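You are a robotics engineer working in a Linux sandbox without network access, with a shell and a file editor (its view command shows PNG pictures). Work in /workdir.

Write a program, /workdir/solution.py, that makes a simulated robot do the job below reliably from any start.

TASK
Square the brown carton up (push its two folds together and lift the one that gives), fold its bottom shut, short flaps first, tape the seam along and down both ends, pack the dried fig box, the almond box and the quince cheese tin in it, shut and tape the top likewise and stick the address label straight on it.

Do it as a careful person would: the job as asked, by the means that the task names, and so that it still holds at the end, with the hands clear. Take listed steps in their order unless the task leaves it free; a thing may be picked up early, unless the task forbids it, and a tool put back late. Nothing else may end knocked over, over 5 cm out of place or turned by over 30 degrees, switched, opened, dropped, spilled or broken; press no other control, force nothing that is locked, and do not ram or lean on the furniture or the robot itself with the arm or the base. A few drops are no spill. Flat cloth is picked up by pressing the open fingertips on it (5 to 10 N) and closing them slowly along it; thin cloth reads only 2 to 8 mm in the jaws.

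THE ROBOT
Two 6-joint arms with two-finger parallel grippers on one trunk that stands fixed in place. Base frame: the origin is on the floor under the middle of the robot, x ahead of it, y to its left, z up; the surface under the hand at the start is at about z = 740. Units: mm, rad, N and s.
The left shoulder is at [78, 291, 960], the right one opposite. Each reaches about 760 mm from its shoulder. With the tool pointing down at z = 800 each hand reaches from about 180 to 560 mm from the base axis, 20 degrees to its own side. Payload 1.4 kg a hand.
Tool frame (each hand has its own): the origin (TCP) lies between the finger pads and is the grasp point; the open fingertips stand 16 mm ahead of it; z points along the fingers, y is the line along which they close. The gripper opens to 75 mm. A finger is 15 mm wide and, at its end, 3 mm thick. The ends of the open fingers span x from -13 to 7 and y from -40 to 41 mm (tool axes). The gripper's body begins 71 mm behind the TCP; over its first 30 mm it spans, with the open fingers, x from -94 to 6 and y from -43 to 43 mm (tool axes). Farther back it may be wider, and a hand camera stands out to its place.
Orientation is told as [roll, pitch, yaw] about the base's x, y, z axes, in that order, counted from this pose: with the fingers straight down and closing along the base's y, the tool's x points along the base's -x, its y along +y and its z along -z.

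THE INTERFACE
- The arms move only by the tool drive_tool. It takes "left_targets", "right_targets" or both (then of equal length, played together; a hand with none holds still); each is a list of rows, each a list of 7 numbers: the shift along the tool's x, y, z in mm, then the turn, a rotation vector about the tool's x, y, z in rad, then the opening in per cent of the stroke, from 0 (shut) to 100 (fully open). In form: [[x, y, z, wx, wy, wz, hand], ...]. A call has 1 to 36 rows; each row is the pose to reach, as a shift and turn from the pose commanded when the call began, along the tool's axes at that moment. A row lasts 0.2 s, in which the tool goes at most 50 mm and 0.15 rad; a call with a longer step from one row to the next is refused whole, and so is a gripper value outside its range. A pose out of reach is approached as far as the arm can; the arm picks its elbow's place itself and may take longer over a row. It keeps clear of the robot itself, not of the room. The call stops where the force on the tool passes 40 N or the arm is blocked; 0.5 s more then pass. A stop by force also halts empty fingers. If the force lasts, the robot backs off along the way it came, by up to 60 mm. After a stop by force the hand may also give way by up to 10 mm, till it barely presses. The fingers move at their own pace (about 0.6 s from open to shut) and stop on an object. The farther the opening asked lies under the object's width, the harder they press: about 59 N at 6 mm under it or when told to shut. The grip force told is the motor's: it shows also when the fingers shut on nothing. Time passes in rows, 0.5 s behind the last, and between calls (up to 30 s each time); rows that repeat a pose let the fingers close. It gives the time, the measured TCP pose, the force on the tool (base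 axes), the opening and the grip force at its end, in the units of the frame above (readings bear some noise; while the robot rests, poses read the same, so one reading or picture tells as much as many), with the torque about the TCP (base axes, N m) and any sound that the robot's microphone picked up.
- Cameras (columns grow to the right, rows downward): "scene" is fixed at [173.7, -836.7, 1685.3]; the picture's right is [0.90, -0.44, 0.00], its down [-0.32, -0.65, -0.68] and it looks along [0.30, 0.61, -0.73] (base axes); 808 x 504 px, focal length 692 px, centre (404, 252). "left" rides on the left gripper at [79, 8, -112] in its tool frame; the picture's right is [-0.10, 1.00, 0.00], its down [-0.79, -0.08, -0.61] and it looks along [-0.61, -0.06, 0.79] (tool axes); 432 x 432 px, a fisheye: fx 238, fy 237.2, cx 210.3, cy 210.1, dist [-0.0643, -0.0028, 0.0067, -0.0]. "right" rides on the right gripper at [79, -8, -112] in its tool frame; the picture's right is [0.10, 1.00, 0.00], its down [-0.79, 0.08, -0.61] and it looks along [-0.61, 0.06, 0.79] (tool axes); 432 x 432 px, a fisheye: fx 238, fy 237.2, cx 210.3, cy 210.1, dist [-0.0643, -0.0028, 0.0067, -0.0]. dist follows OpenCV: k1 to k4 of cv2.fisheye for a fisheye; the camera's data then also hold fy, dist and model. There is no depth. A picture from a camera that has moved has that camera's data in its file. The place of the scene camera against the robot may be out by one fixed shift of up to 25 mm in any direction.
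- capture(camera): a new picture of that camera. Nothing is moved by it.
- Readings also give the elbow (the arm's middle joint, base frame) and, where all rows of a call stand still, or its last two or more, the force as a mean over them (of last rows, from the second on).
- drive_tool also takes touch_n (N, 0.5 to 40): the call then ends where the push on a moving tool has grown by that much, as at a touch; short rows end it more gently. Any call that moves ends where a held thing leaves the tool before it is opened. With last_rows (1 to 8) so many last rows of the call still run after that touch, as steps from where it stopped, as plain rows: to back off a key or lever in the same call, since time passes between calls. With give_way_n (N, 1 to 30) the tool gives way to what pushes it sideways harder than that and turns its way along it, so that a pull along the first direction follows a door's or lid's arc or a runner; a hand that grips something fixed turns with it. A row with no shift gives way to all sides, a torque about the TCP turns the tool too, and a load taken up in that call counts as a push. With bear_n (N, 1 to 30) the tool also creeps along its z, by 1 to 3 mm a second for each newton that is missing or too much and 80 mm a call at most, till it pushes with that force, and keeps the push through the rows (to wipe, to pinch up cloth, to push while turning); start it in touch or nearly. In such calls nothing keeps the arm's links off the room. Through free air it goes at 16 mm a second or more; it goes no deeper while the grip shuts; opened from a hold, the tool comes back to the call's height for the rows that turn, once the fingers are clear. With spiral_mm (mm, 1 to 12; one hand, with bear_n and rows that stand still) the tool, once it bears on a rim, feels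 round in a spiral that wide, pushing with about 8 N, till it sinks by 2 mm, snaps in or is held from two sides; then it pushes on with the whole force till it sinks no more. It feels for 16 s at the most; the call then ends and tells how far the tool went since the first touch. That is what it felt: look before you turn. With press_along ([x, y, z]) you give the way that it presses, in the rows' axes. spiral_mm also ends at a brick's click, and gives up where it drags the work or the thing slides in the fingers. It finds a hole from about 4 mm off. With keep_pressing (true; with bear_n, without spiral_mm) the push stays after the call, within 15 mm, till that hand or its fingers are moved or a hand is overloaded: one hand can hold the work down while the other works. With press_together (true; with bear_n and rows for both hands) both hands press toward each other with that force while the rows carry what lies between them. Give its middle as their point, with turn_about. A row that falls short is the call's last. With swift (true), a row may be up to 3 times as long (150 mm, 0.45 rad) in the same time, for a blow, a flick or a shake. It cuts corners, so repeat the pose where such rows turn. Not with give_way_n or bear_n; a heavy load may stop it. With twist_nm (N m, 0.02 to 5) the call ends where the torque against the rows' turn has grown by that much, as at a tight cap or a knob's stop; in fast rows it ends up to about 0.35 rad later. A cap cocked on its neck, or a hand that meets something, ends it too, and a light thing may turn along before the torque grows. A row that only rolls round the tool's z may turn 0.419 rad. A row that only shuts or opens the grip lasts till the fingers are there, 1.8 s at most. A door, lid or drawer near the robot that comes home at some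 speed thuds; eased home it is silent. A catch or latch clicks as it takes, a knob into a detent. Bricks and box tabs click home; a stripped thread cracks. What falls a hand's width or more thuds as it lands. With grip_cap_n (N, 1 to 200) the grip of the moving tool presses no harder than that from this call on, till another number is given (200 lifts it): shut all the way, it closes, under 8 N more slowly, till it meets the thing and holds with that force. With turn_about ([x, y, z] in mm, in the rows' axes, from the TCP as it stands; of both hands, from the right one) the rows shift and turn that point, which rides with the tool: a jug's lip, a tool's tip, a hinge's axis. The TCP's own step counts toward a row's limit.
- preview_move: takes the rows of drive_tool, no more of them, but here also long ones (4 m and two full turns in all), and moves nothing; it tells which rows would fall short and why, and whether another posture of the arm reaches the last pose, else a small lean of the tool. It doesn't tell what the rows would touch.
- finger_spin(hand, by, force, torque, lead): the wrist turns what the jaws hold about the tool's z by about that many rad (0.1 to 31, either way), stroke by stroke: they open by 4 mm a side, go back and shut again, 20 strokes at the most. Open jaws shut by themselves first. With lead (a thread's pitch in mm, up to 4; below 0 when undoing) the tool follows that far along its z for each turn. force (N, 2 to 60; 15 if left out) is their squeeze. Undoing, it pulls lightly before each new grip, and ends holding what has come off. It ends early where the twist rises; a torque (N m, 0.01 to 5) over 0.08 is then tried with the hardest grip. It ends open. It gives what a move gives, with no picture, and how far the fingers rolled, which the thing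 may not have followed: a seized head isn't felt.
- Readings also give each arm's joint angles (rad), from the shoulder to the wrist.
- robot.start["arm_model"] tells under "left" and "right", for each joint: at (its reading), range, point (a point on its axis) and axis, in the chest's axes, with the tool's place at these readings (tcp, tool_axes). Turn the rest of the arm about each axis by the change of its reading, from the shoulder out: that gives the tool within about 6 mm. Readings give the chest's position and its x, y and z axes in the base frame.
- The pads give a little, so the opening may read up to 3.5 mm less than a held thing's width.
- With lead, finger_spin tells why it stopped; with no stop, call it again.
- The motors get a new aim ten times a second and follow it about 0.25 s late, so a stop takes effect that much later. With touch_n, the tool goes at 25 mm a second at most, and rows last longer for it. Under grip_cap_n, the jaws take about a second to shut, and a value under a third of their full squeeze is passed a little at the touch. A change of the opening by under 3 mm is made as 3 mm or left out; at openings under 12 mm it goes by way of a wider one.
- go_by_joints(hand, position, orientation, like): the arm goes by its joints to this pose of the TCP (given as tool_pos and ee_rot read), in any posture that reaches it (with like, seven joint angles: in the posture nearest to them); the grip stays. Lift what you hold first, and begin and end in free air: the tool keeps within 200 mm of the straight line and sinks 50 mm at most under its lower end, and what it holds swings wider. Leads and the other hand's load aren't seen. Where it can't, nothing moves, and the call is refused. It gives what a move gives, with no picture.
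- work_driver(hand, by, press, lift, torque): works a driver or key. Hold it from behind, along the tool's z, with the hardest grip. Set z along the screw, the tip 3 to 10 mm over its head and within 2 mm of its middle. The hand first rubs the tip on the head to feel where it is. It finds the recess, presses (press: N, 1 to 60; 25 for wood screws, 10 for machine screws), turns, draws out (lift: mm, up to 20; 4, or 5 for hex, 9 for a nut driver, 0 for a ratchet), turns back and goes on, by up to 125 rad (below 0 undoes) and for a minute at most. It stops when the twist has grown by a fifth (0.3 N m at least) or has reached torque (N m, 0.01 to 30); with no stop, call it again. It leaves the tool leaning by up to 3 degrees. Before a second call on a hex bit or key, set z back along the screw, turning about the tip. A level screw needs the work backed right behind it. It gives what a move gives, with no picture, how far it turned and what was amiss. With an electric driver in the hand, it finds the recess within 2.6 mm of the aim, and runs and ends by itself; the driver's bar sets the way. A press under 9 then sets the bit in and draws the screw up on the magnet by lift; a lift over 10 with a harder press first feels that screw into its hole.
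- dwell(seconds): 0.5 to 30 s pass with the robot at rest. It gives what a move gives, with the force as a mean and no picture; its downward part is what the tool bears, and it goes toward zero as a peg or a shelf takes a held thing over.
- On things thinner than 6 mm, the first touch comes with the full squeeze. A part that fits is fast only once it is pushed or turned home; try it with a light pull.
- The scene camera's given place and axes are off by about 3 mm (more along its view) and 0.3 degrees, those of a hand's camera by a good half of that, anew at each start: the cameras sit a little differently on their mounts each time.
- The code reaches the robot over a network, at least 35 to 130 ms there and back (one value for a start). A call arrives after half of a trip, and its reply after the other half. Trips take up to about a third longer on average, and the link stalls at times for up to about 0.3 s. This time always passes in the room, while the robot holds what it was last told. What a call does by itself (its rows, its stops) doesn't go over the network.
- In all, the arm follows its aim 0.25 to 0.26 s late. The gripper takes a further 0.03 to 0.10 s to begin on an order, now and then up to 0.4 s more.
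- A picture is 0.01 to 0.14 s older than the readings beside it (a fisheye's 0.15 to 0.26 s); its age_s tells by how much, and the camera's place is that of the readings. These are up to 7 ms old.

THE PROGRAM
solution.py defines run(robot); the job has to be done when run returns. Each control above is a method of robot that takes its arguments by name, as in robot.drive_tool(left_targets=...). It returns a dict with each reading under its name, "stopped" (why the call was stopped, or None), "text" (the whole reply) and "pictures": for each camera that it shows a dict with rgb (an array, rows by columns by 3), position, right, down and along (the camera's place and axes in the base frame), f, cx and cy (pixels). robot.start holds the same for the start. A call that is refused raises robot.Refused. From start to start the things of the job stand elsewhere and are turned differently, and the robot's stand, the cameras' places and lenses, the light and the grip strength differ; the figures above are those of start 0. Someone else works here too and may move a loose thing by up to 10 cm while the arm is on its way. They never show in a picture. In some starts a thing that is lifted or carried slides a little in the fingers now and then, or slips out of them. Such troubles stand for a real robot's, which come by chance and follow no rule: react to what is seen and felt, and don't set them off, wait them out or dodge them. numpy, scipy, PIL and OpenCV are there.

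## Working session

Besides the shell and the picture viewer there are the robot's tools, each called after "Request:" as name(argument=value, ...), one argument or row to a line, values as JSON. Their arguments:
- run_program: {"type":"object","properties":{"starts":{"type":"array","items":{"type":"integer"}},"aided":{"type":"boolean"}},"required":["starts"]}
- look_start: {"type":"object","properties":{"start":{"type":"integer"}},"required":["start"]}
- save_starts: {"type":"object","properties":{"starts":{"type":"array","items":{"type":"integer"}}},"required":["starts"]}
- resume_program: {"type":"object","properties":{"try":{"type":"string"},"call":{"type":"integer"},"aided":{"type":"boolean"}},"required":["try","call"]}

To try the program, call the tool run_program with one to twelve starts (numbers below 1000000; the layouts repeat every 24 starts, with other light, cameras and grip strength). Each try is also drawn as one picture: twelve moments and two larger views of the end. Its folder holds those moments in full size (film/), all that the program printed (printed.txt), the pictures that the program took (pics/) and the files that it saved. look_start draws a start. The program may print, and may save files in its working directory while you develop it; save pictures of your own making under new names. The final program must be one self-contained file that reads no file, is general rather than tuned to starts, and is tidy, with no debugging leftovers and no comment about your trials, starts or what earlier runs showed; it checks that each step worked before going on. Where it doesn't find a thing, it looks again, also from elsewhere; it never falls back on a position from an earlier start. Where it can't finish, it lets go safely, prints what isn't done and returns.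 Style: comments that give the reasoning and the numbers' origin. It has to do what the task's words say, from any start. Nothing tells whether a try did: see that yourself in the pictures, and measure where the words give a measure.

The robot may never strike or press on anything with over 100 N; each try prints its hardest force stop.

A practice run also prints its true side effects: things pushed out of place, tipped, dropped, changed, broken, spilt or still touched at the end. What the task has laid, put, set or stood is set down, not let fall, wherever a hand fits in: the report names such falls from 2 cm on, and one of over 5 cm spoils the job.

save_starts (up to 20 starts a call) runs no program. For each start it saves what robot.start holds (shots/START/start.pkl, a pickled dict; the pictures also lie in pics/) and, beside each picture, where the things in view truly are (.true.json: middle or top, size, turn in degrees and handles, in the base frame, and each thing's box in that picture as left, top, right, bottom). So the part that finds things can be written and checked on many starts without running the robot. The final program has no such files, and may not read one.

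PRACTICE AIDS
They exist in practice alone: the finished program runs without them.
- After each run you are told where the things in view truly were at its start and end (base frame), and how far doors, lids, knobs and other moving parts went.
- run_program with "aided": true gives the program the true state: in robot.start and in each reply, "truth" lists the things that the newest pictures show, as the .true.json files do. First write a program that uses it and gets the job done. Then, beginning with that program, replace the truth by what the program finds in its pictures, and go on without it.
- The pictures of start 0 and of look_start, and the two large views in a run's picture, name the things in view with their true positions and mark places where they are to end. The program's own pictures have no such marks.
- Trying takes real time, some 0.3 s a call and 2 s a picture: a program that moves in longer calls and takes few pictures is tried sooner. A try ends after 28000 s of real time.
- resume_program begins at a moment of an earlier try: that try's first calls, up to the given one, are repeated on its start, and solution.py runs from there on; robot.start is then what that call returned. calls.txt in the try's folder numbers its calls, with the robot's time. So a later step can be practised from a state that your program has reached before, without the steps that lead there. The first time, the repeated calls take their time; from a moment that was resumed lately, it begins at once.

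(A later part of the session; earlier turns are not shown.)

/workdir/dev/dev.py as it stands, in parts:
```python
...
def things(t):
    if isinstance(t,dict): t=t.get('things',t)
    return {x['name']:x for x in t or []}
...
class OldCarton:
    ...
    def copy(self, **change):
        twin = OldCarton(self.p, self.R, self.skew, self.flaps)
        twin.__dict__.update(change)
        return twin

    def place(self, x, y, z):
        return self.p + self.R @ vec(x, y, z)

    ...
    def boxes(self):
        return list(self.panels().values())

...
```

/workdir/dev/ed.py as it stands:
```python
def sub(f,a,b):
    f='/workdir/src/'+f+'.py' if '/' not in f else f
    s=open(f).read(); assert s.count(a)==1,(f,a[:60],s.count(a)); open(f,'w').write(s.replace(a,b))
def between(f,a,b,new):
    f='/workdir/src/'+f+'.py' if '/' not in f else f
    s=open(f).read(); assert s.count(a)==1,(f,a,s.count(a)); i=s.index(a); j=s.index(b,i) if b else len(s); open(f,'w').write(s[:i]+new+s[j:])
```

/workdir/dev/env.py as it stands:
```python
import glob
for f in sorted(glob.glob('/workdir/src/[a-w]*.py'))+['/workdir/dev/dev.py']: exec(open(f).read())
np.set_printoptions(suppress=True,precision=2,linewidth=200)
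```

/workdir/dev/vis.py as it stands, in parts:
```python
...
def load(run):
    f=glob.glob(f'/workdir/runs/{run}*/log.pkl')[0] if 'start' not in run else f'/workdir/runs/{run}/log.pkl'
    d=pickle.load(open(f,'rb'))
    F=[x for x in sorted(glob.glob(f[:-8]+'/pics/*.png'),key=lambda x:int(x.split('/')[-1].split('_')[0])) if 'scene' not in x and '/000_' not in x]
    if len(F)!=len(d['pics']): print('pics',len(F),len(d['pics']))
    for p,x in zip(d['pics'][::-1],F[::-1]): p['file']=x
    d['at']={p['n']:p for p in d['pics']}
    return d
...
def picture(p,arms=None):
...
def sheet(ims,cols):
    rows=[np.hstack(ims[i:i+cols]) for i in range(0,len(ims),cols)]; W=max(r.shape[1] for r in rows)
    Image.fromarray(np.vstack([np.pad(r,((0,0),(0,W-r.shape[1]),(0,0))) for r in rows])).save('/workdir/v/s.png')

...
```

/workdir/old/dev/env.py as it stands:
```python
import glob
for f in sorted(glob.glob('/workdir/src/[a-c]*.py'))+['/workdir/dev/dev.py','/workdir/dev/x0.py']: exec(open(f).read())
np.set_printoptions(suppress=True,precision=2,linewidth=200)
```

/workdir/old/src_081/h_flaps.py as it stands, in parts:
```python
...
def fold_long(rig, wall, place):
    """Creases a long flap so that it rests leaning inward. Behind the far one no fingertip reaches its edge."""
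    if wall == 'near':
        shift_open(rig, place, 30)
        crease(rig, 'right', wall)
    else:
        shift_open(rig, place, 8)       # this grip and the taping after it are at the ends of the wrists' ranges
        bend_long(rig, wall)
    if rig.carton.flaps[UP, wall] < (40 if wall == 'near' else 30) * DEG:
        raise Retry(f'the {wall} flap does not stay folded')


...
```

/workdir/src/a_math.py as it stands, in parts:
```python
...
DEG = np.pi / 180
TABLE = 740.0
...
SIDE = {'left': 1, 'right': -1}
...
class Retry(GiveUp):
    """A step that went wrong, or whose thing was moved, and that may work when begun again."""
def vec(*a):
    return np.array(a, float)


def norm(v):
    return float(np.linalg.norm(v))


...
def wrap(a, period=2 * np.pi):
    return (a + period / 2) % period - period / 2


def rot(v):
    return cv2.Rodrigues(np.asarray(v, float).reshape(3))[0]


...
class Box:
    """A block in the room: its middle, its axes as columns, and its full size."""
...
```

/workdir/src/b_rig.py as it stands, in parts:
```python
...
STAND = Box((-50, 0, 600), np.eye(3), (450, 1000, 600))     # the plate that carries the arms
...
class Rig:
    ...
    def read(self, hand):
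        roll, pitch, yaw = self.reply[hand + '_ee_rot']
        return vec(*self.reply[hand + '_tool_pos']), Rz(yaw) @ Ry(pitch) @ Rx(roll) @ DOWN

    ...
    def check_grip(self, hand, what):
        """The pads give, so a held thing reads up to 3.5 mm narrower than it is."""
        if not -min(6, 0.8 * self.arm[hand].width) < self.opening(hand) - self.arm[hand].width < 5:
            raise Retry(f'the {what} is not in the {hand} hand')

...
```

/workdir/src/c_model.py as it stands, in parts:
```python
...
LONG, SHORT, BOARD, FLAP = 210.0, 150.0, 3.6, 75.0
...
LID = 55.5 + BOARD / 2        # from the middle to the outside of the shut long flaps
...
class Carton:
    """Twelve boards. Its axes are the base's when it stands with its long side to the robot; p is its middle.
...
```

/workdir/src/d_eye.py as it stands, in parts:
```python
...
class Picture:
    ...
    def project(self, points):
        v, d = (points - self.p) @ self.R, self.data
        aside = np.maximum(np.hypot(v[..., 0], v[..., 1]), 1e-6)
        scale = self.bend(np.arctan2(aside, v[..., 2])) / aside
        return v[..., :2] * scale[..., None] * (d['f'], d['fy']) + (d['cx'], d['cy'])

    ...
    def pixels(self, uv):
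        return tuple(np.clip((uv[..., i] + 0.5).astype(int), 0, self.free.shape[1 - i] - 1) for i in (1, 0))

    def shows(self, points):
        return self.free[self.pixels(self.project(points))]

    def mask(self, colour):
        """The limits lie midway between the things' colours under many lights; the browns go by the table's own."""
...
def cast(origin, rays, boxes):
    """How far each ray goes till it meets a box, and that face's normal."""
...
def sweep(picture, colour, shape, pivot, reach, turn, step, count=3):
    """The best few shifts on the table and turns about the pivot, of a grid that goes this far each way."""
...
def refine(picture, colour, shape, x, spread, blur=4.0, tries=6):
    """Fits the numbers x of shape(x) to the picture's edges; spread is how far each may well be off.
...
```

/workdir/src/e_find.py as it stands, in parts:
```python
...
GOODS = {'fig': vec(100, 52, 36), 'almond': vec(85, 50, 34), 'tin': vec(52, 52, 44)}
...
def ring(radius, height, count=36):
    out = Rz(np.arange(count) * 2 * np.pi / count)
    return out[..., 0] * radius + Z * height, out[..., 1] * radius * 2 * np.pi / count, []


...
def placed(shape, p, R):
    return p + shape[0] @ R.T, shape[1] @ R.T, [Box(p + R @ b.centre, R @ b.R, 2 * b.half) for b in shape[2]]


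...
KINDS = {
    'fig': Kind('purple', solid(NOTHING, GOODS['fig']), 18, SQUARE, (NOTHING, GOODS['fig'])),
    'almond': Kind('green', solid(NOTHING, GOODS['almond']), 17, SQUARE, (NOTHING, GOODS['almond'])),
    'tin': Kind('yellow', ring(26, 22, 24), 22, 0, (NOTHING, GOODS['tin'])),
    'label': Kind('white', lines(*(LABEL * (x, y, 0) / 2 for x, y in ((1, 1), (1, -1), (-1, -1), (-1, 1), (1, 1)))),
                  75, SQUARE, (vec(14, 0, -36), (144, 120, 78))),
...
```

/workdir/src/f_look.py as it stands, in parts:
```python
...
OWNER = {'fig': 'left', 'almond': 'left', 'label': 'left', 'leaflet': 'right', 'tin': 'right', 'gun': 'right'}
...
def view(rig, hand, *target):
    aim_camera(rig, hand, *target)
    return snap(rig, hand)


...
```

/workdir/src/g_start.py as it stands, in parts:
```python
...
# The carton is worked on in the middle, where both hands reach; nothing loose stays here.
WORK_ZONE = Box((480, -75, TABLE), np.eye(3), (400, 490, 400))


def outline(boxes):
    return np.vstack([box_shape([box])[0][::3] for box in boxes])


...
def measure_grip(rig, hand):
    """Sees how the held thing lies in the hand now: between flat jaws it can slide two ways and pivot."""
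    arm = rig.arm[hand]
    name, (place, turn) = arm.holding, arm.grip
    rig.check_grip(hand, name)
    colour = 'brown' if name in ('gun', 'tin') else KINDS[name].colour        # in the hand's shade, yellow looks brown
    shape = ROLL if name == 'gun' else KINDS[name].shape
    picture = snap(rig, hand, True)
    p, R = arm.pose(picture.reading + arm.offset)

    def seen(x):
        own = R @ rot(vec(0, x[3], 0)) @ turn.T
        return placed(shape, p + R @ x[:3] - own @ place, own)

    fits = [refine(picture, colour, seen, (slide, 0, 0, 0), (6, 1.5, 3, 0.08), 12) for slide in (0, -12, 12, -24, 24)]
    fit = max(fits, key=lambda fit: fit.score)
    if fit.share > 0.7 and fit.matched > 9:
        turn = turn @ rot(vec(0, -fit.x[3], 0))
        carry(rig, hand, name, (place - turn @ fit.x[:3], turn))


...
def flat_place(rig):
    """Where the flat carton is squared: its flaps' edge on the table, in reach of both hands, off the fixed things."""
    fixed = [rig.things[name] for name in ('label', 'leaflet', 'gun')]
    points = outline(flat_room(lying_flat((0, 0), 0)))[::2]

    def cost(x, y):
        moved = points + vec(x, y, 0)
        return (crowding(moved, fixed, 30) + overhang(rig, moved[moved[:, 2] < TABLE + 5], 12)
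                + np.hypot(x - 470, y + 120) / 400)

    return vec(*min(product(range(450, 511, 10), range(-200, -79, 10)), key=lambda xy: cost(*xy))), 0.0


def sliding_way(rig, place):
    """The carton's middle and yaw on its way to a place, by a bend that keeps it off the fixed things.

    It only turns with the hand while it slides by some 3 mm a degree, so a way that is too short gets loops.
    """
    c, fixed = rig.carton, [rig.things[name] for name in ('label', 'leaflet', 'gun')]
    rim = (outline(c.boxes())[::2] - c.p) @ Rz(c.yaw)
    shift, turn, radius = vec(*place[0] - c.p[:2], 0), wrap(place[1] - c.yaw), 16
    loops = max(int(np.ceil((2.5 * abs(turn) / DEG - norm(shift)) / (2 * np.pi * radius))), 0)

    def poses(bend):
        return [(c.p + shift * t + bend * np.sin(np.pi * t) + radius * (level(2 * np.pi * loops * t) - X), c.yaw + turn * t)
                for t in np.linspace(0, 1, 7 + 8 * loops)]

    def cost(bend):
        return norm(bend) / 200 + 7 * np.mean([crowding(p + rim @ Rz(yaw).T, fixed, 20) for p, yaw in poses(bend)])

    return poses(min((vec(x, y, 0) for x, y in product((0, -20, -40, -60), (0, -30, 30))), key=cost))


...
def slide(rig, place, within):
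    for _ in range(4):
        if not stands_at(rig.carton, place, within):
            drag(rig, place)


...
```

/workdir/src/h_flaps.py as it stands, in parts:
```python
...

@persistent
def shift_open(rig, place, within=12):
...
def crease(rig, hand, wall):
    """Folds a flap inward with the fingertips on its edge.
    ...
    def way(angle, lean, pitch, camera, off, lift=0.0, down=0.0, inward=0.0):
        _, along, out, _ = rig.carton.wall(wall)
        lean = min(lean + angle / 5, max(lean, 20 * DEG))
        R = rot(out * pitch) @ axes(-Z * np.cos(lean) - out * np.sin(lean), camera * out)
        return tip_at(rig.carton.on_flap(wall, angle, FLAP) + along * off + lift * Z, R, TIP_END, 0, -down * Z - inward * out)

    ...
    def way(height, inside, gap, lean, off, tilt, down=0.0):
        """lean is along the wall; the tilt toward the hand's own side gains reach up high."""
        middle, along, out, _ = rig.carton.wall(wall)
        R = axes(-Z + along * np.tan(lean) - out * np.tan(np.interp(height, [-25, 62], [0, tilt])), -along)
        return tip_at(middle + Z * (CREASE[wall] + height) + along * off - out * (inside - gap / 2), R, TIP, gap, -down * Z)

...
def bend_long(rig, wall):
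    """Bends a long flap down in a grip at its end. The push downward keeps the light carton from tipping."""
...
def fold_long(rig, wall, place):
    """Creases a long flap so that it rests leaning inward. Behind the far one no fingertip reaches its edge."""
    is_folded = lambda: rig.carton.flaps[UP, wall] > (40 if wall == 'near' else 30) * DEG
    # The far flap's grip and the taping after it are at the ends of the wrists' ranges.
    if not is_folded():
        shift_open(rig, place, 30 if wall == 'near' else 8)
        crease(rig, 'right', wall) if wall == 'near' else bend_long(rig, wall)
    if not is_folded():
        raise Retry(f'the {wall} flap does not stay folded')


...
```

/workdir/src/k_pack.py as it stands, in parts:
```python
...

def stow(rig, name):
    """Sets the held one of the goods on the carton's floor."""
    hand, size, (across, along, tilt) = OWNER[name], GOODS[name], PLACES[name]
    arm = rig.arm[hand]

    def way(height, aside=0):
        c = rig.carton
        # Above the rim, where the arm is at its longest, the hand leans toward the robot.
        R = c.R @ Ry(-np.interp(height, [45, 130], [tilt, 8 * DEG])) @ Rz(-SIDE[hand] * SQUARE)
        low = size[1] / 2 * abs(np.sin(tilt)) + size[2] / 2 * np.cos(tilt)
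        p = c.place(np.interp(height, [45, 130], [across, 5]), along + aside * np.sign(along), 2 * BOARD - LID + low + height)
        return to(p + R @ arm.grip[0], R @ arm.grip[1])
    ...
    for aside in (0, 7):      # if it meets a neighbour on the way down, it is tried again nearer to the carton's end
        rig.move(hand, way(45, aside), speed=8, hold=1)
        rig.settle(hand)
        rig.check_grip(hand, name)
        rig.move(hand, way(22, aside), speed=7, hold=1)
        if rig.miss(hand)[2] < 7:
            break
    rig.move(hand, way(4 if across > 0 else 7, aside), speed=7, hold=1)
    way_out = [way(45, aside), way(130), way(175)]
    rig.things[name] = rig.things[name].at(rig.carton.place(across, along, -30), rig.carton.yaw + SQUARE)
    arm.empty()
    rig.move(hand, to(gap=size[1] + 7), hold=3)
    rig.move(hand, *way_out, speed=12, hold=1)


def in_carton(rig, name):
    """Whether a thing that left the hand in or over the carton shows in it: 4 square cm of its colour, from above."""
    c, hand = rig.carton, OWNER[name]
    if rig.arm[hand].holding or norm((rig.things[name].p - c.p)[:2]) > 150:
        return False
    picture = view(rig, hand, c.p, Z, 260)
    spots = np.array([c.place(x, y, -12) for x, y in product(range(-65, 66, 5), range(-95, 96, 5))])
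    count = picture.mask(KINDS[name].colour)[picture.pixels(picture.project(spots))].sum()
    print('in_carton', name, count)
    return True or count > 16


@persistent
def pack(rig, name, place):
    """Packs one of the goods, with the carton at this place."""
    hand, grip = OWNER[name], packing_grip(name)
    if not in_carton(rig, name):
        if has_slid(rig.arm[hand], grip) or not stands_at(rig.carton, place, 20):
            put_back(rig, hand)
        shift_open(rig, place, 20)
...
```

```bash
cd /workdir && export OMP_NUM_THREADS=1 && cat > dev/tinv.py <<'E'
exec(open('/workdir/dev/vis.py').read())
ims=[]
for f in sorted(glob.glob('/workdir/runs/081*/log.pkl')):
    run=f.split('/')[-2]; d=load(run); M={m[0]:m[1] for m in d['marks']}
    if 'packed' not in M: continue
    P=[p for p in d['pics'] if p['n']<=M['packed']][-2]
    pic=picture(P); c=Carton(**P['prior'])
    im=pic.data['rgb'].copy()
    top=c.place(-20,29,2*BOARD-LID+44)
    uv=pic.project(top+ring(26,0,24)[0])
    for u in uv: cv2.circle(im,(int(u[0]),int(u[1])),1,(0,255,255),-1)
    px=pic.pixels(pic.project(top+ring(12,0,24)[0])); fl=pic.pixels(pic.project(np.array([c.place(x,y,2*BOARD-LID) for x in (-40,-20,0) for y in (70,80)])))
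    print(run,'tin',np.median(pic.redness[px]).round(2),np.median(pic.yellowness[px]).round(2),np.median(pic.bright[px]).round(),'floor',np.median(pic.redness[fl]).round(2),np.median(pic.yellowness[fl]).round(2),np.median(pic.bright[fl]).round(),'wood',np.round(pic.arm.wood,2))
    ims.append(im)
sheet(ims[:8],4)
E
python3 dev/tinv.py
```

```text
081_start26 tin 0.31 0.74 125.0 floor 0.25 0.54 111.0 wood [ 0.34  0.63 89.83]
081_start27 tin 0.36 1.93 139.0 floor 0.36 1.47 80.0 wood [ 0.35  0.59 87.41]
081_start30 tin 0.3 1.62 121.0 floor 0.29 1.24 120.0 wood [ 0.3   0.59 72.96]
081_start34 tin 0.34 0.99 125.0 floor 0.35 1.1 63.0 wood [ 0.33  0.5  97.95]
081_start35 tin 0.35 1.67 125.0 floor 0.25 0.52 117.0 wood [ 0.34  0.59 88.35]
081_start36 tin 0.35 1.75 119.0 floor 0.36 1.35 49.0 wood [ 0.34  0.82 74.49]
081_start37 tin 0.34 1.58 120.0 floor 0.37 1.5 70.0 wood [ 0.33  0.61 76.74]
081_start45 tin 0.3 0.77 129.0 floor 0.22 0.38 139.0 wood [  0.31   0.43 104.04]
081_start46 tin 0.36 1.4 113.0 floor 0.36 1.21 48.0 wood [ 0.36  0.62 78.42]
081_start47 tin 0.33 1.54 159.0 floor 0.3 0.79 90.0 wood [  0.28   0.4  101.46]
```

View /workdir/v/s.png

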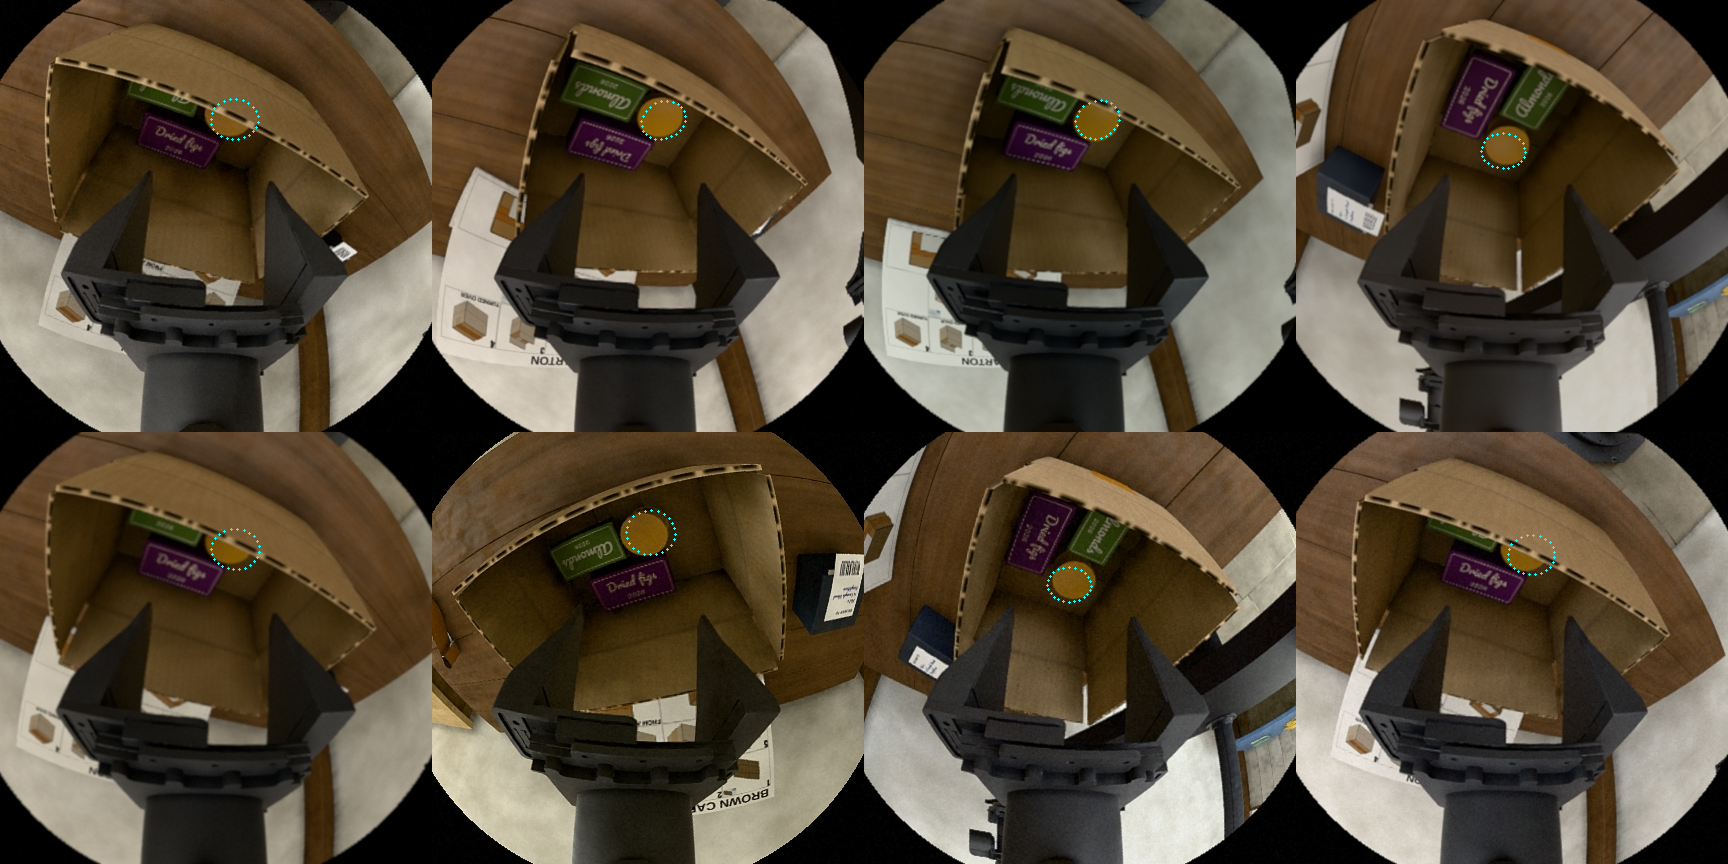

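```bash
cd /workdir && export OMP_NUM_THREADS=1 && cat > dev/tinv.py <<'E'
exec(open('/workdir/dev/vis.py').read())
for f in sorted(glob.glob('/workdir/runs/081*/log.pkl')):
    run=f.split('/')[-2]; d=load(run); M={m[0]:m[1] for m in d['marks']}
    if 'packed' not in M: continue
    out=[]
    for m in ('fig','almond','packed'):
        P=[p for p in d['pics'] if p['n']<=M[m]][-2]
        pic=picture(P); c=Carton(**P['prior'])
        spots = np.array([c.place(x, y, -12) for x, y in product(range(-60, 61, 5), range(-90, 91, 5))])
        rays=spots-pic.p; far=np.linalg.norm(rays,axis=1)
        big=[Box(b.centre,b.R,2*b.half+12) for b in c.boxes()]
        seen=(cast(pic.p,rays/far[:,None],big)[0]>far)&pic.shows(spots)
        px=pic.pixels(pic.project(spots[seen])); br=pic.bright[px]; brown=pic.mask('brown')[px]
        med=np.median(br[brown])
        out.append(f"{m} tilt {np.round((pic.p-c.p)@c.R)} seen {seen.sum()} "+' '.join(str((brown&(br>k*med)).sum()) for k in (1.3,1.45,1.6)))
    print(run,*out,sep=' | ')
E
python3 dev/tinv.py
```

```text
081_start26 | fig tilt [-120.   51.  225.] seen 333 52 44 34 | almond tilt [-120.   51.  225.] seen 296 43 35 30 | packed tilt [-120.  -46.  227.] seen 296 21 9 0
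081_start27 | fig tilt [-119.   51.  225.] seen 333 51 42 28 | almond tilt [-120.   48.  224.] seen 333 46 25 13 | packed tilt [ -98. -107.  218.] seen 518 84 60 31
081_start30 | fig tilt [ 52. 122. 227.] seen 799 68 46 20 | almond tilt [ 49. 121. 225.] seen 815 162 137 103 | packed tilt [-100. -103.  219.] seen 518 97 86 63
081_start34 | fig tilt [-120.   48.  225.] seen 333 45 26 12 | almond tilt [-121.   44.  226.] seen 333 41 17 7 | packed tilt [  45. -122.  225.] seen 808 141 106 99
081_start35 | fig tilt [-118.   50.  226.] seen 370 57 42 26 | almond tilt [-119.   46.  225.] seen 370 49 37 20 | packed tilt [-118.  -44.  224.] seen 296 31 6 0
081_start36 | fig tilt [-119.   51.  226.] seen 370 48 35 22 | almond tilt [-119.   51.  225.] seen 333 40 27 15 | packed tilt [-85.  42. 243.] seen 769 93 88 84
081_start37 | fig tilt [-114.   49.  224.] seen 407 49 30 12 | almond tilt [-115.   48.  224.] seen 444 47 25 9 | packed tilt [  44. -126.  226.] seen 748 102 97 97
081_start45 | fig tilt [-116.   51.  224.] seen 370 49 28 15 | almond tilt [-116.   49.  224.] seen 370 44 21 6 | packed tilt [-121.  -47.  227.] seen 296 24 8 0
081_start46 | fig tilt [-116.   50.  226.] seen 370 57 45 26 | almond tilt [-115.   48.  226.] seen 407 41 21 11 | packed tilt [  46. -120.  229.] seen 806 110 103 98
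081_start47 | fig tilt [ 57. 122. 221.] seen 796 84 37 8 | almond tilt [ 52. 122. 224.] seen 790 134 100 62 | packed tilt [-101. -101.  216.] seen 481 75 54 34
```

```bash
cd /workdir && export OMP_NUM_THREADS=1 && cat > dev/tinv.py <<'E'
exec(open('/workdir/dev/vis.py').read())
for f in sorted(glob.glob('/workdir/runs/081*/log.pkl')):
    run=f.split('/')[-2]; d=load(run); M={m[0]:m[1] for m in d['marks']}
    if 'packed' not in M: continue
    out=[]
    for m in ('fig','almond','packed'):
        P=[p for p in d['pics'] if p['n']<=M[m]][-2]
        pic=picture(P); c=Carton(**P['prior'])
        p=c.place(0,0,2*BOARD-LID+22); sh=KINDS['tin'].shape
        fits=[refine(pic,'brown',lambda y:placed(sh,p+vec(*x[:2],0)+y[:3],rot(y[3:])),np.zeros(6),(6,6,4,.1,.1,.01)) for x in sweep(pic,'brown',placed(sh,p,np.eye(3)),p,80,0,5,3)]
        b=max(fits,key=lambda f:f.score)
        out.append(f"{m} {b.matched:.0f} {b.share:.2f}")
    print(run,*out,sep=' | ')
E
python3 dev/tinv.py
```

```text
081_start26 | fig 10 0.42 | almond 9 0.38 | packed 12 0.50
081_start27 | fig 12 0.51 | almond 12 0.55 | packed 24 1.00
081_start30 | fig 10 0.42 | almond 11 0.46 | packed 21 0.87
081_start34 | fig 11 0.46 | almond 12 0.50 | packed 24 1.00
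081_start35 | fig 10 0.42 | almond 11 0.46 | packed 13 0.55
081_start36 | fig 10 0.42 | almond 10 0.41 | packed 24 1.00
081_start37 | fig 8 0.34 | almond 10 0.42 | packed 24 1.00
081_start45 | fig 9 0.38 | almond 8 0.33 | packed 12 0.50
081_start46 | fig 8 0.33 | almond 9 0.37 | packed 24 1.00
081_start47 | fig 13 0.54 | almond 11 0.46 | packed 19 0.79
```

```bash
cd /workdir && sed -n 1,110p runs/081_start26/log.txt | cut -c1-190
```

```text
survey  t=0 #0
   gauge [10.  1. -0.] carton carton@[485 -72] 62 table x>270 y -670..610 fig@[376 199]59 almond@[473 254]83 tin@[ 422 -246]0 label@[556 264]-3 gun@[ 523 -389]11 leaflet@[717  -8]-10
== mark survey call 47 t=74 cpu 10
park_gun  t=74 #47
   choose r 1.00 (([-95 -28  -6] R))
   choose r 1.00 (gun@[ 418 -586]35)
  take right gun ([-95 -28  -6] R) t=74 #47
     [#51] gun@[ 524 -389]11 err [-1.9 -1.5  0.2] 0.7
  put right gun@[ 418 -586]35 t=93 #54
set_aside tin .. t=102 #61
   choose r 1.00 (tin@[ 422 -246]80 ([ 1  0 22] R))
   choose r 1.00 (tin@[ 340 -410]159)
  take right tin ([ 1  0 22] R) t=102 #61
     [#65] tin@[ 424 -242]80 err [ 0.6  0.5 -0.8] 0.0
  put right tin@[ 340 -410]159 t=115 #68
set_aside fig .. t=126 #75
   choose l 1.00 (fig@[376 199]59 ([ 1  0 18] R))
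   choose l 1.00 (fig@[340 235]167)
  take left fig ([ 1  0 18] R) t=126 #75
     [#80] fig@[376 203]60 err [ 0.2  0.1 -0.8] -0.2
  put left fig@[340 235]167 t=140 #83
   STOP #84 stopped in row 8 (left hand): the held thing left the tool; the commanded pose is now the measured one
  !!RETRY stopped in row 8 (left hand): the held thing left the tool; the commanded pose is now the measured one
   choose r 1.00 (0d 0d 0d 1)
     [#88 r] c=[485 -74 743] yaw 61.4 skew 2 tilt 90 UP n0 l0 f0 r0 m189 s0.85 | err [ 0 -1 -3] [-0.   0.1 -0.1] sk0 0 0 0 ?
   choose l 1.00 (fig@[357 233]60 ([ 1  0 18] R))
   choose l 1.00 (fig@[340 235]167)
  take left fig ([ 1  0 18] R) t=148 #88
     [#94] fig@[367 228]90 err [ 0.7  4.2 -0.1] 0.7
  !!RETRY the fig keeps being moved
   choose r 1.00 (0d 0d 0d 1)
     [#98 r] c=[485 -74 744] yaw 61.4 skew 2 tilt 90 UP n0 l0 f0 r0 m186 s0.83 | err [ 0 -2 -3] [ 0.   0.1 -0.2] sk0 0 0 0 ?
   choose l 1.00 (fig@[367 228]90 ([ 1  0 18] R))
   choose l 1.00 (fig@[340 235]167)
  take left fig ([ 1  0 18] R) t=166 #98
     [#103] fig@[366 227]89 err [-0.1  3.2 -0.5] 0.3
  put left fig@[340 235]167 t=181 #106
set_aside almond .. t=191 #113
   choose l -2.29 (almond@[473 254]83 ([-19   3  17] R))
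  pull_out almond t=191 #113
     choose l 1.00 (R)
     [#116] almond@[474 256]83 err [ 1.2  0.3 -0.6] 0.8
    search left almond [428 332 756] t=205 #118
       choose l 1.00 (0d 0d 45d 1)
     [#122] almond@[433 329]83 err [-1.9 -0.1 -0.2] 0.4
   choose l 1.00 (almond@[433 329]83 ([ 1  0 17] R))
   choose l 1.00 (almond@[340 360]-168)
  take left almond ([ 1  0 17] R) t=214 #122
     [#126] almond@[435 331]84 err [ 0.5  2.3 -0.6] 0.6
  put left almond@[340 360]-168 t=229 #129
square ([ 470 -120] 0d) t=241 #137
  drag ([ 470 -120] 0d) t=241 #137
     choose l -125.00 ([  0 -25   6] -180d 0d)
     choose r 1.00 ([  0 -25   6] 60d 0d)
     [#142 r] c=[485 -72 747] yaw 61.8 skew 2 tilt 90 UP n0 l0 f0 r0 m122 s0.89 | err [0 0 0] [0.3 0.2 0.3] sk0 0 0 0 ?
     choose r 1.00 (0d 0d -45d 1)
     [#151 r] c=[ 434 -117  746] yaw 34.9 skew 2 tilt 90 UP n0 l0 f0 r0 m176 s0.76 | err [-7 -3  0] [ 0.1 -0.6 -0.1] sk-0 -0 0 0 ?
  drag ([ 470 -120] 0d) t=272 #151
     choose l -125.00 ([  0 -25   6] -180d 0d)
     choose r 1.00 ([  0 -25   6] -60d 0d)
     [#154 r] c=[ 440 -113  745] yaw 35.4 skew 2 tilt 90 UP n0 l0 f0 r0 m122 s1.00 | err [-1  0 -1] [0.4 0.  0.3] sk-0 -0 0 0 ?
     choose r 1.00 (0d 0d -45d 1)
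     [#161 r] c=[ 451 -114  745] yaw 28.7 skew 2 tilt 90 UP n0 l0 f0 r0 m206 s0.91 | err [-2  0 -1] [-0.1  0.4 -0.3] sk-0 -0 0 0 ?
  drag ([ 470 -120] 0d) t=292 #161
     choose l -125.00 ([  0 -25   6] -180d 0d)
     choose r 1.00 ([  0 -25   6] -60d 0d)
     [#164 r] c=[ 453 -113  745] yaw 29.2 skew 2 tilt 90 UP n0 l0 f0 r0 m122 s1.00 | err [-1  1 -1] [0.3 0.  0.3] sk-0 -0 0 0 ?
     choose r 1.00 (0d 0d -45d 1)
     [#171 r] c=[ 450 -121  745] yaw 24.3 skew 2 tilt 90 UP n0 l0 f0 r0 m187 s0.88 | err [-2  0 -1] [-0.1  0.4 -0.1] sk-0 -0 0 0 ?
  drag ([ 470 -120] 0d) t=312 #171
     choose l -125.00 ([  0 -25   6] -180d 0d)
     choose r 1.00 ([  0 -25   6] -60d 0d)
     [#174 r] c=[ 451 -121  745] yaw 24.7 skew 2 tilt 90 UP n0 l0 f0 r0 m123 s1.00 | err [ 0  0 -1] [ 0.3 -0.   0.3] sk-0 -0 0 0 ?
     choose r 1.00 (0d 0d -45d 1)
     [#181 r] c=[ 454 -119  745] yaw 21.5 skew 2 tilt 90 UP n0 l0 f0 r0 m186 s0.92 | err [-2 -1 -1] [-0.1  0.4 -0.1] sk0 -0 0 0 ?
   choose l 1.00 (35d)
   choose r 0.68 (25d 20d)
     [#184 r] c=[ 452 -120  746] yaw 21.6 skew 2 tilt 90 UP n0 l0 f0 r0 m98 s0.96 | err [-5 -2 -1] [-0.1  0.  -0.1] sk-0 -0 0 0 0
     [#188 l] c=[ 457 -123  749] yaw 21.5 skew 2 tilt 90 UP n0 l0 f0 r0 m170 s0.92 | err [ 1 -5  2] [-0.3  0.3 -0.1] sk0 -0 0 0 0
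   >> #199 t=407 right hand out of reach, approached as far as the arm can : row 4 (row 4: joint 4 at its end (1 is at the shoulder); short by 7.0 mm and 0.0 rad)
  !!RETRY row 4 (row 4: joint 4 at its end (1 is at the shoulder); short by 7.0 mm and 0.0 rad)
   choose l 1.00 (0d 0d 45d 1)
     [#205 l] c=[ 462 -102  747] yaw 13.7 skew 2 tilt 90 UP n0 l0 f0 r0 m172 s0.86 | err [ 1 -2  0] [-0.1 -0.3 -0. ] sk0 -0 0 -0 0
  drag ([ 470 -120] 0d) t=422 #205
     choose l 1.00 ([-45 -25   6] -60d 24d)
     choose r 1.00 ([  0 -25   6] -60d 0d)
     [#210 r] c=[460 -99 745] yaw 14.0 skew 2 tilt 90 UP n0 l0 f0 r0 m126 s0.99 | err [ 0  1 -2] [ 0.4 -0.   0.2] sk0 -0 0 -0 ?
     choose r 1.00 (0d 0d -45d 1)
     [#217 r] c=[ 450 -112  745] yaw 7.3 skew 2 tilt 90 UP n0 l0 f0 r0 m147 s0.82 | err [-4 -2 -1] [-0.3  0.1 -0.8] sk-0 -0 0 -0 -0
  drag ([ 470 -120] 0d) t=448 #217
     choose l 1.00 ([-45 -25   6] -60d 24d)
     choose r 1.00 ([  0 -25   6] -60d 0d)
     [#220 r] c=[ 454 -110  745] yaw 8.3 skew 2 tilt 90 UP n0 l0 f0 r0 m127 s1.00 | err [ 0  1 -2] [ 0.3 -0.1  0.2] sk0 -0 0 -0 ?
     choose r 1.00 (0d 0d -45d 1)
     [#227 r] c=[ 457 -115  745] yaw 3.7 skew 2 tilt 90 UP n0 l0 f0 r0 m130 s0.72 | err [-2 -2 -1] [-0.2  0.1 -1.3] sk-0 -0 0 -0 -0
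   choose l 1.00 (35d)
   choose r 1.00 (35d 0d)
     [#230 r] c=[ 455 -115  745] yaw 4.8 skew 2 tilt 90 UP n0 l0 f0 r0 m122 s0.88 | err [-4 -1 -1] [-0.3  0.3 -0.2] sk-0 -0 0 -0 -0
     [#234 l] c=[ 460 -118  747] yaw 5.2 skew 2 tilt 90 UP n0 l0 f0 r0 m173 s0.94 | err [ 0 -4  1] [-0.6  0.1  0.2] sk0 -0 0 -0 -0
   choose r 1.00 (0d 0d 0d 1)
     [#249 r] c=[470 -43 771] yaw -5.6 skew 20 tilt 89 UP n0 l1 f-2 r0 m160 s0.75 | err [-2 -6  2] [-0.6  0.5 -0.9] sk0 0 1 -1 -1
  !!RETRY the carton does not stay square
   choose l 1.00 (0d 0d 45d 1)
     [#254 l] c=[473 -39 768] yaw -4.9 skew 20 tilt 90 UP n0 l0 f-1 r1 m216 s0.96 | err [ 1 -2 -1] [ 0.1 -0.1 -0.1] sk0 0 0 0 -0
  drag ([ 470 -120] 0d) t=564 #254
     choose l 0.20 ([-45 -25   6] -60d 24d)
     choose r 1.00 ([  0 -25   6] -60d 0d)
     [#258 r] c=[472 -36 768] yaw -4.7 skew 20 tilt 90 UP n0 l1 f-1 r1 m160 s0.90 | err [ 0  1 -1] [-0.  -0.1  0. ] sk0 0 1 0 -0
     choose r 1.00 (0d 0d 0d 1)
     [#265 r] c=[ 468 -125  747] yaw -1.6 skew 2 tilt 90 UP n0 l1 f-1 r1 m137 s0.86 | err [-3 -1 -1] [-0.8  0.4 -0.2] sk-1 0 1 0 -0
```

```bash
cd /workdir && for r in runs/08[01]*  runs/07[6-9]*; do echo "$(basename $r) $(grep -m1 gauge $r/log.txt | sed 's/.*carton@//; s/table.*//') drags: $(sed '/mark open/q' $r/log.txt | grep -A6 'drag (' | grep -E '^ +\[#' | sed -E 's/.*c=\[ *([-0-9]+) +([-0-9]+).*yaw ([-0-9.]+).*/(\1,\2,\3)/' | tr '\n' ' ')"; done 2>/dev/null | cut -c1-260
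```

```text
080_start10 [ 361 -171] 6  drags: (361,-171,6.2) (425,-180,-3.3) 
080_start11 [455 -66] 7  drags: (455,-66,7.4) (466,-118,-4.0) 
080_start12 [ 425 -133] 0  drags: (425,-132,-0.0) (462,-174,1.0) 
080_start13 [441 -95] -94  drags: (443,-93,-94.0) (428,-188,-34.2) (432,-186,-34.2) (449,-175,-30.0) (453,-173,-30.3) (448,-176,-30.0) 
080_start15 [497 -82] 0  drags: (498,-79,-0.0) (466,-124,0.4) 
080_start16 [434 -53] -21  drags: (435,-52,-20.8) (464,-116,-3.8) 
080_start17 [ 483 -103] -19  drags: (484,-102,-18.6) (452,-139,-0.4) 
080_start18 [466 -18] 16  drags: (466,-16,15.7) (468,-116,-2.3) 
080_start19 [455 -53] -18  drags: (456,-51,-17.7) (466,-114,-2.8) 
080_start2 [484 -74] 62  drags: (485,-73,61.8) (468,-121,14.3) (472,-118,14.6) (469,-126,5.6) (471,-123,7.5) (470,-128,4.2) 
080_start20 [401   8] -11  drags: (400,9,-11.1) (465,-146,2.6) 
080_start8 [488 -26] 1  drags: (489,-24,0.9) (470,-102,0.8) 
081_start25 [385 -78] 10  drags: (384,-78,10.5) (454,-117,-1.4) 
081_start26 [485 -72] 62  drags: (485,-72,61.8) (434,-117,34.9) (440,-113,35.4) (451,-114,28.7) (453,-113,29.2) (450,-121,24.3) (451,-121,24.7) (454,-119,21.5) (460,-99,14.0) (450,-112,7.3) (454,-110,8.3) (457,-115,3.7) (472,-36,-4.7) (468,-125,-1.6) 
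081_start27 [ 473 -152] -18  drags: (474,-153,-17.6) (469,-135,-7.7) (470,-132,-8.8) (464,-132,-3.9) 
081_start28 [358 -84] -15  drags: (356,-82,-14.9) (459,-115,-1.3) 
081_start30 [ 492 -127] 0  drags: (494,-129,0.3) (474,-154,-1.2) 
081_start34 [ 361 -171] 6  drags: (360,-172,6.0) (465,-192,-2.6) 
081_start35 [455 -68] 7  drags: (455,-66,7.2) (468,-122,-4.0) 
081_start36 [ 426 -133] 0  drags: (425,-132,-0.1) (464,-169,-0.2) 
081_start37 [442 -97] -94  drags: (443,-95,-94.1) (460,-188,-11.5) (465,-186,-11.6) (470,-182,1.4) 
081_start45 [510 -54] 32  drags: (510,-54,31.6) (462,-112,6.9) (464,-109,7.4) (456,-121,3.2) 
081_start46 [501 -54] 30  drags: (501,-53,30.2) (465,-124,5.8) (466,-123,6.5) (453,-128,1.7) 
081_start47 [451 -56] 22  drags: (451,-55,21.7) (471,-118,-3.7) 
076_start0  drags: 
077_start0  drags: 
078_start0  drags: 
079_start0  drags: 
```

```bash
cd /workdir && export OMP_NUM_THREADS=1 && cat > /tmp/e1.py <<'E'
exec(open('dev/ed.py').read())
sub('src/g_start.py','''    It only turns with the hand while it slides by some 3 mm a degree, so a way that is too short gets loops.
    """
    c, fixed = rig.carton, [rig.things[name] for name in ('label', 'leaflet', 'gun')]''','''    It only turns with the hand while it slides by some 4 mm a degree, so a way that is too short gets loops.
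    """
    c, fixed = rig.carton, [STAND] + [rig.things[name] for name in FIXED]''')
sub('src/g_start.py','''wrap(place[1] - c.yaw), 16
    loops = max(int(np.ceil((2.5 * abs(turn) / DEG - norm(shift)) / (2 * np.pi * radius))), 0)''','''wrap(place[1] - c.yaw), 24
    loops = max(int(np.ceil((4.2 * abs(turn) / DEG - norm(shift) - 15) / (2 * np.pi * radius))), 0)''')
sub('src/g_start.py','7 + 8 * loops','7 + 10 * loops')
sub('src/g_start.py','''    fixed = [rig.things[name] for name in ('label', 'leaflet', 'gun')]
    points = outline(flat_room''','''    fixed = [rig.things[name] for name in FIXED]
    points = outline(flat_room''')
sub('src/g_start.py','''WORK_ZONE = Box((480, -75, TABLE), np.eye(3), (400, 490, 400))
''','''WORK_ZONE = Box((480, -75, TABLE), np.eye(3), (400, 490, 400))
FIXED = ('label', 'leaflet', 'gun')       # what is not set aside for the carton; the gun is parked before
''')
sub('src/g_start.py','''    for _ in range(4):
        if not stands_at''','''    for _ in range(6):
        if not stands_at''')
sub('src/h_flaps.py','''        crease(rig, 'right', wall) if wall == 'near' else bend_long(rig, wall)
''','''        if wall == 'near':
            crease(rig, 'right', wall)
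        else:
            bend_long(rig, wall)
''')
between('src/k_pack.py','def in_carton','@persistent','''def in_carton(rig, name):
    """Whether a thing that slipped out of the hand in or over the carton shows in it.

    The boxes show by 4 square cm of their colour. In the shade the tin looks like card, so it takes its rim.
    """
    c, hand, kind = rig.carton, OWNER[name], KINDS[name]
    if rig.arm[hand].holding or norm((rig.things[name].p - c.p)[:2]) > 150:
        return False
    picture = view(rig, hand, c.p, vec(0.2, 0.55 * SIDE[hand], 1), 260)
    if name == 'tin':
        p = c.place(0, 0, 2 * BOARD - LID + GOODS[name][2] / 2)
        rim = lambda x: placed(kind.shape, p + x[:3], rot(x[3:]))
        return any(refine(picture, 'brown', rim, (x, y, 0, 0, 0, 0), (6, 6, 4, 0.1, 0.1, 0.01)).share > 0.68
                   for x, y, _ in sweep(picture, 'brown', rim(np.zeros(6)), p, 80, 0, 5))
    spots = np.array([c.place(x, y, -12) for x, y in product(range(-65, 66, 5), range(-95, 96, 5))])
    return picture.mask(kind.colour)[picture.pixels(picture.project(spots))].sum() > 16


''')
sub('src/k_pack.py','''        stow(rig, name)
        if not in_carton(rig, name):
            raise Retry(f'the {name} is not in the carton')
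''','''        stow(rig, name)
''')
sub('src/k_pack.py','''    way_out = [way(45''','''    rig.check_grip(hand, name)
    way_out = [way(45''')
E
cat dev/ed.py; python3 /tmp/e1.py; sed -n 45,90p src/k_pack.py
```

```text
def sub(f,a,b):
    f='/workdir/src/'+f+'.py' if '/' not in f else f
    s=open(f).read(); assert s.count(a)==1,(f,a[:60],s.count(a)); open(f,'w').write(s.replace(a,b))
def between(f,a,b,new):
    f='/workdir/src/'+f+'.py' if '/' not in f else f
    s=open(f).read(); assert s.count(a)==1,(f,a,s.count(a)); i=s.index(a); j=s.index(b,i) if b else len(s); open(f,'w').write(s[:i]+new+s[j:])
    way_out = [way(45, aside), way(130), way(175)]
    rig.things[name] = rig.things[name].at(rig.carton.place(across, along, -30), rig.carton.yaw + SQUARE)
    arm.empty()
    rig.move(hand, to(gap=size[1] + 7), hold=3)
    rig.move(hand, *way_out, speed=12, hold=1)


def in_carton(rig, name):
    """Whether a thing that slipped out of the hand in or over the carton shows in it.

    The boxes show by 4 square cm of their colour. In the shade the tin looks like card, so it takes its rim.
    """
    c, hand, kind = rig.carton, OWNER[name], KINDS[name]
    if rig.arm[hand].holding or norm((rig.things[name].p - c.p)[:2]) > 150:
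        return False
    picture = view(rig, hand, c.p, vec(0.2, 0.55 * SIDE[hand], 1), 260)
    if name == 'tin':
        p = c.place(0, 0, 2 * BOARD - LID + GOODS[name][2] / 2)
        rim = lambda x: placed(kind.shape, p + x[:3], rot(x[3:]))
        return any(refine(picture, 'brown', rim, (x, y, 0, 0, 0, 0), (6, 6, 4, 0.1, 0.1, 0.01)).share > 0.68
                   for x, y, _ in sweep(picture, 'brown', rim(np.zeros(6)), p, 80, 0, 5))
    spots = np.array([c.place(x, y, -12) for x, y in product(range(-65, 66, 5), range(-95, 96, 5))])
    return picture.mask(kind.colour)[picture.pixels(picture.project(spots))].sum() > 16


@persistent
def pack(rig, name, place):
    """Packs one of the goods, with the carton at this place."""
    hand, grip = OWNER[name], packing_grip(name)
    if not in_carton(rig, name):
        if has_slid(rig.arm[hand], grip) or not stands_at(rig.carton, place, 20):
            put_back(rig, hand)
        shift_open(rig, place, 20)
        if not rig.arm[hand].holding:
            set_aside(rig, name, rig.carton.boxes())
            rig.things[name], = rig.choose(hand, [(0, t) for t in both_ends(rig.things[name])], lambda t: down_to(t, grip),
                                           rig.room([name]), OPEN, other=False)[1]
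            take(rig, hand, name, grip)
        stow(rig, name)
    del rig.things[name]
    look(rig, hand)
```

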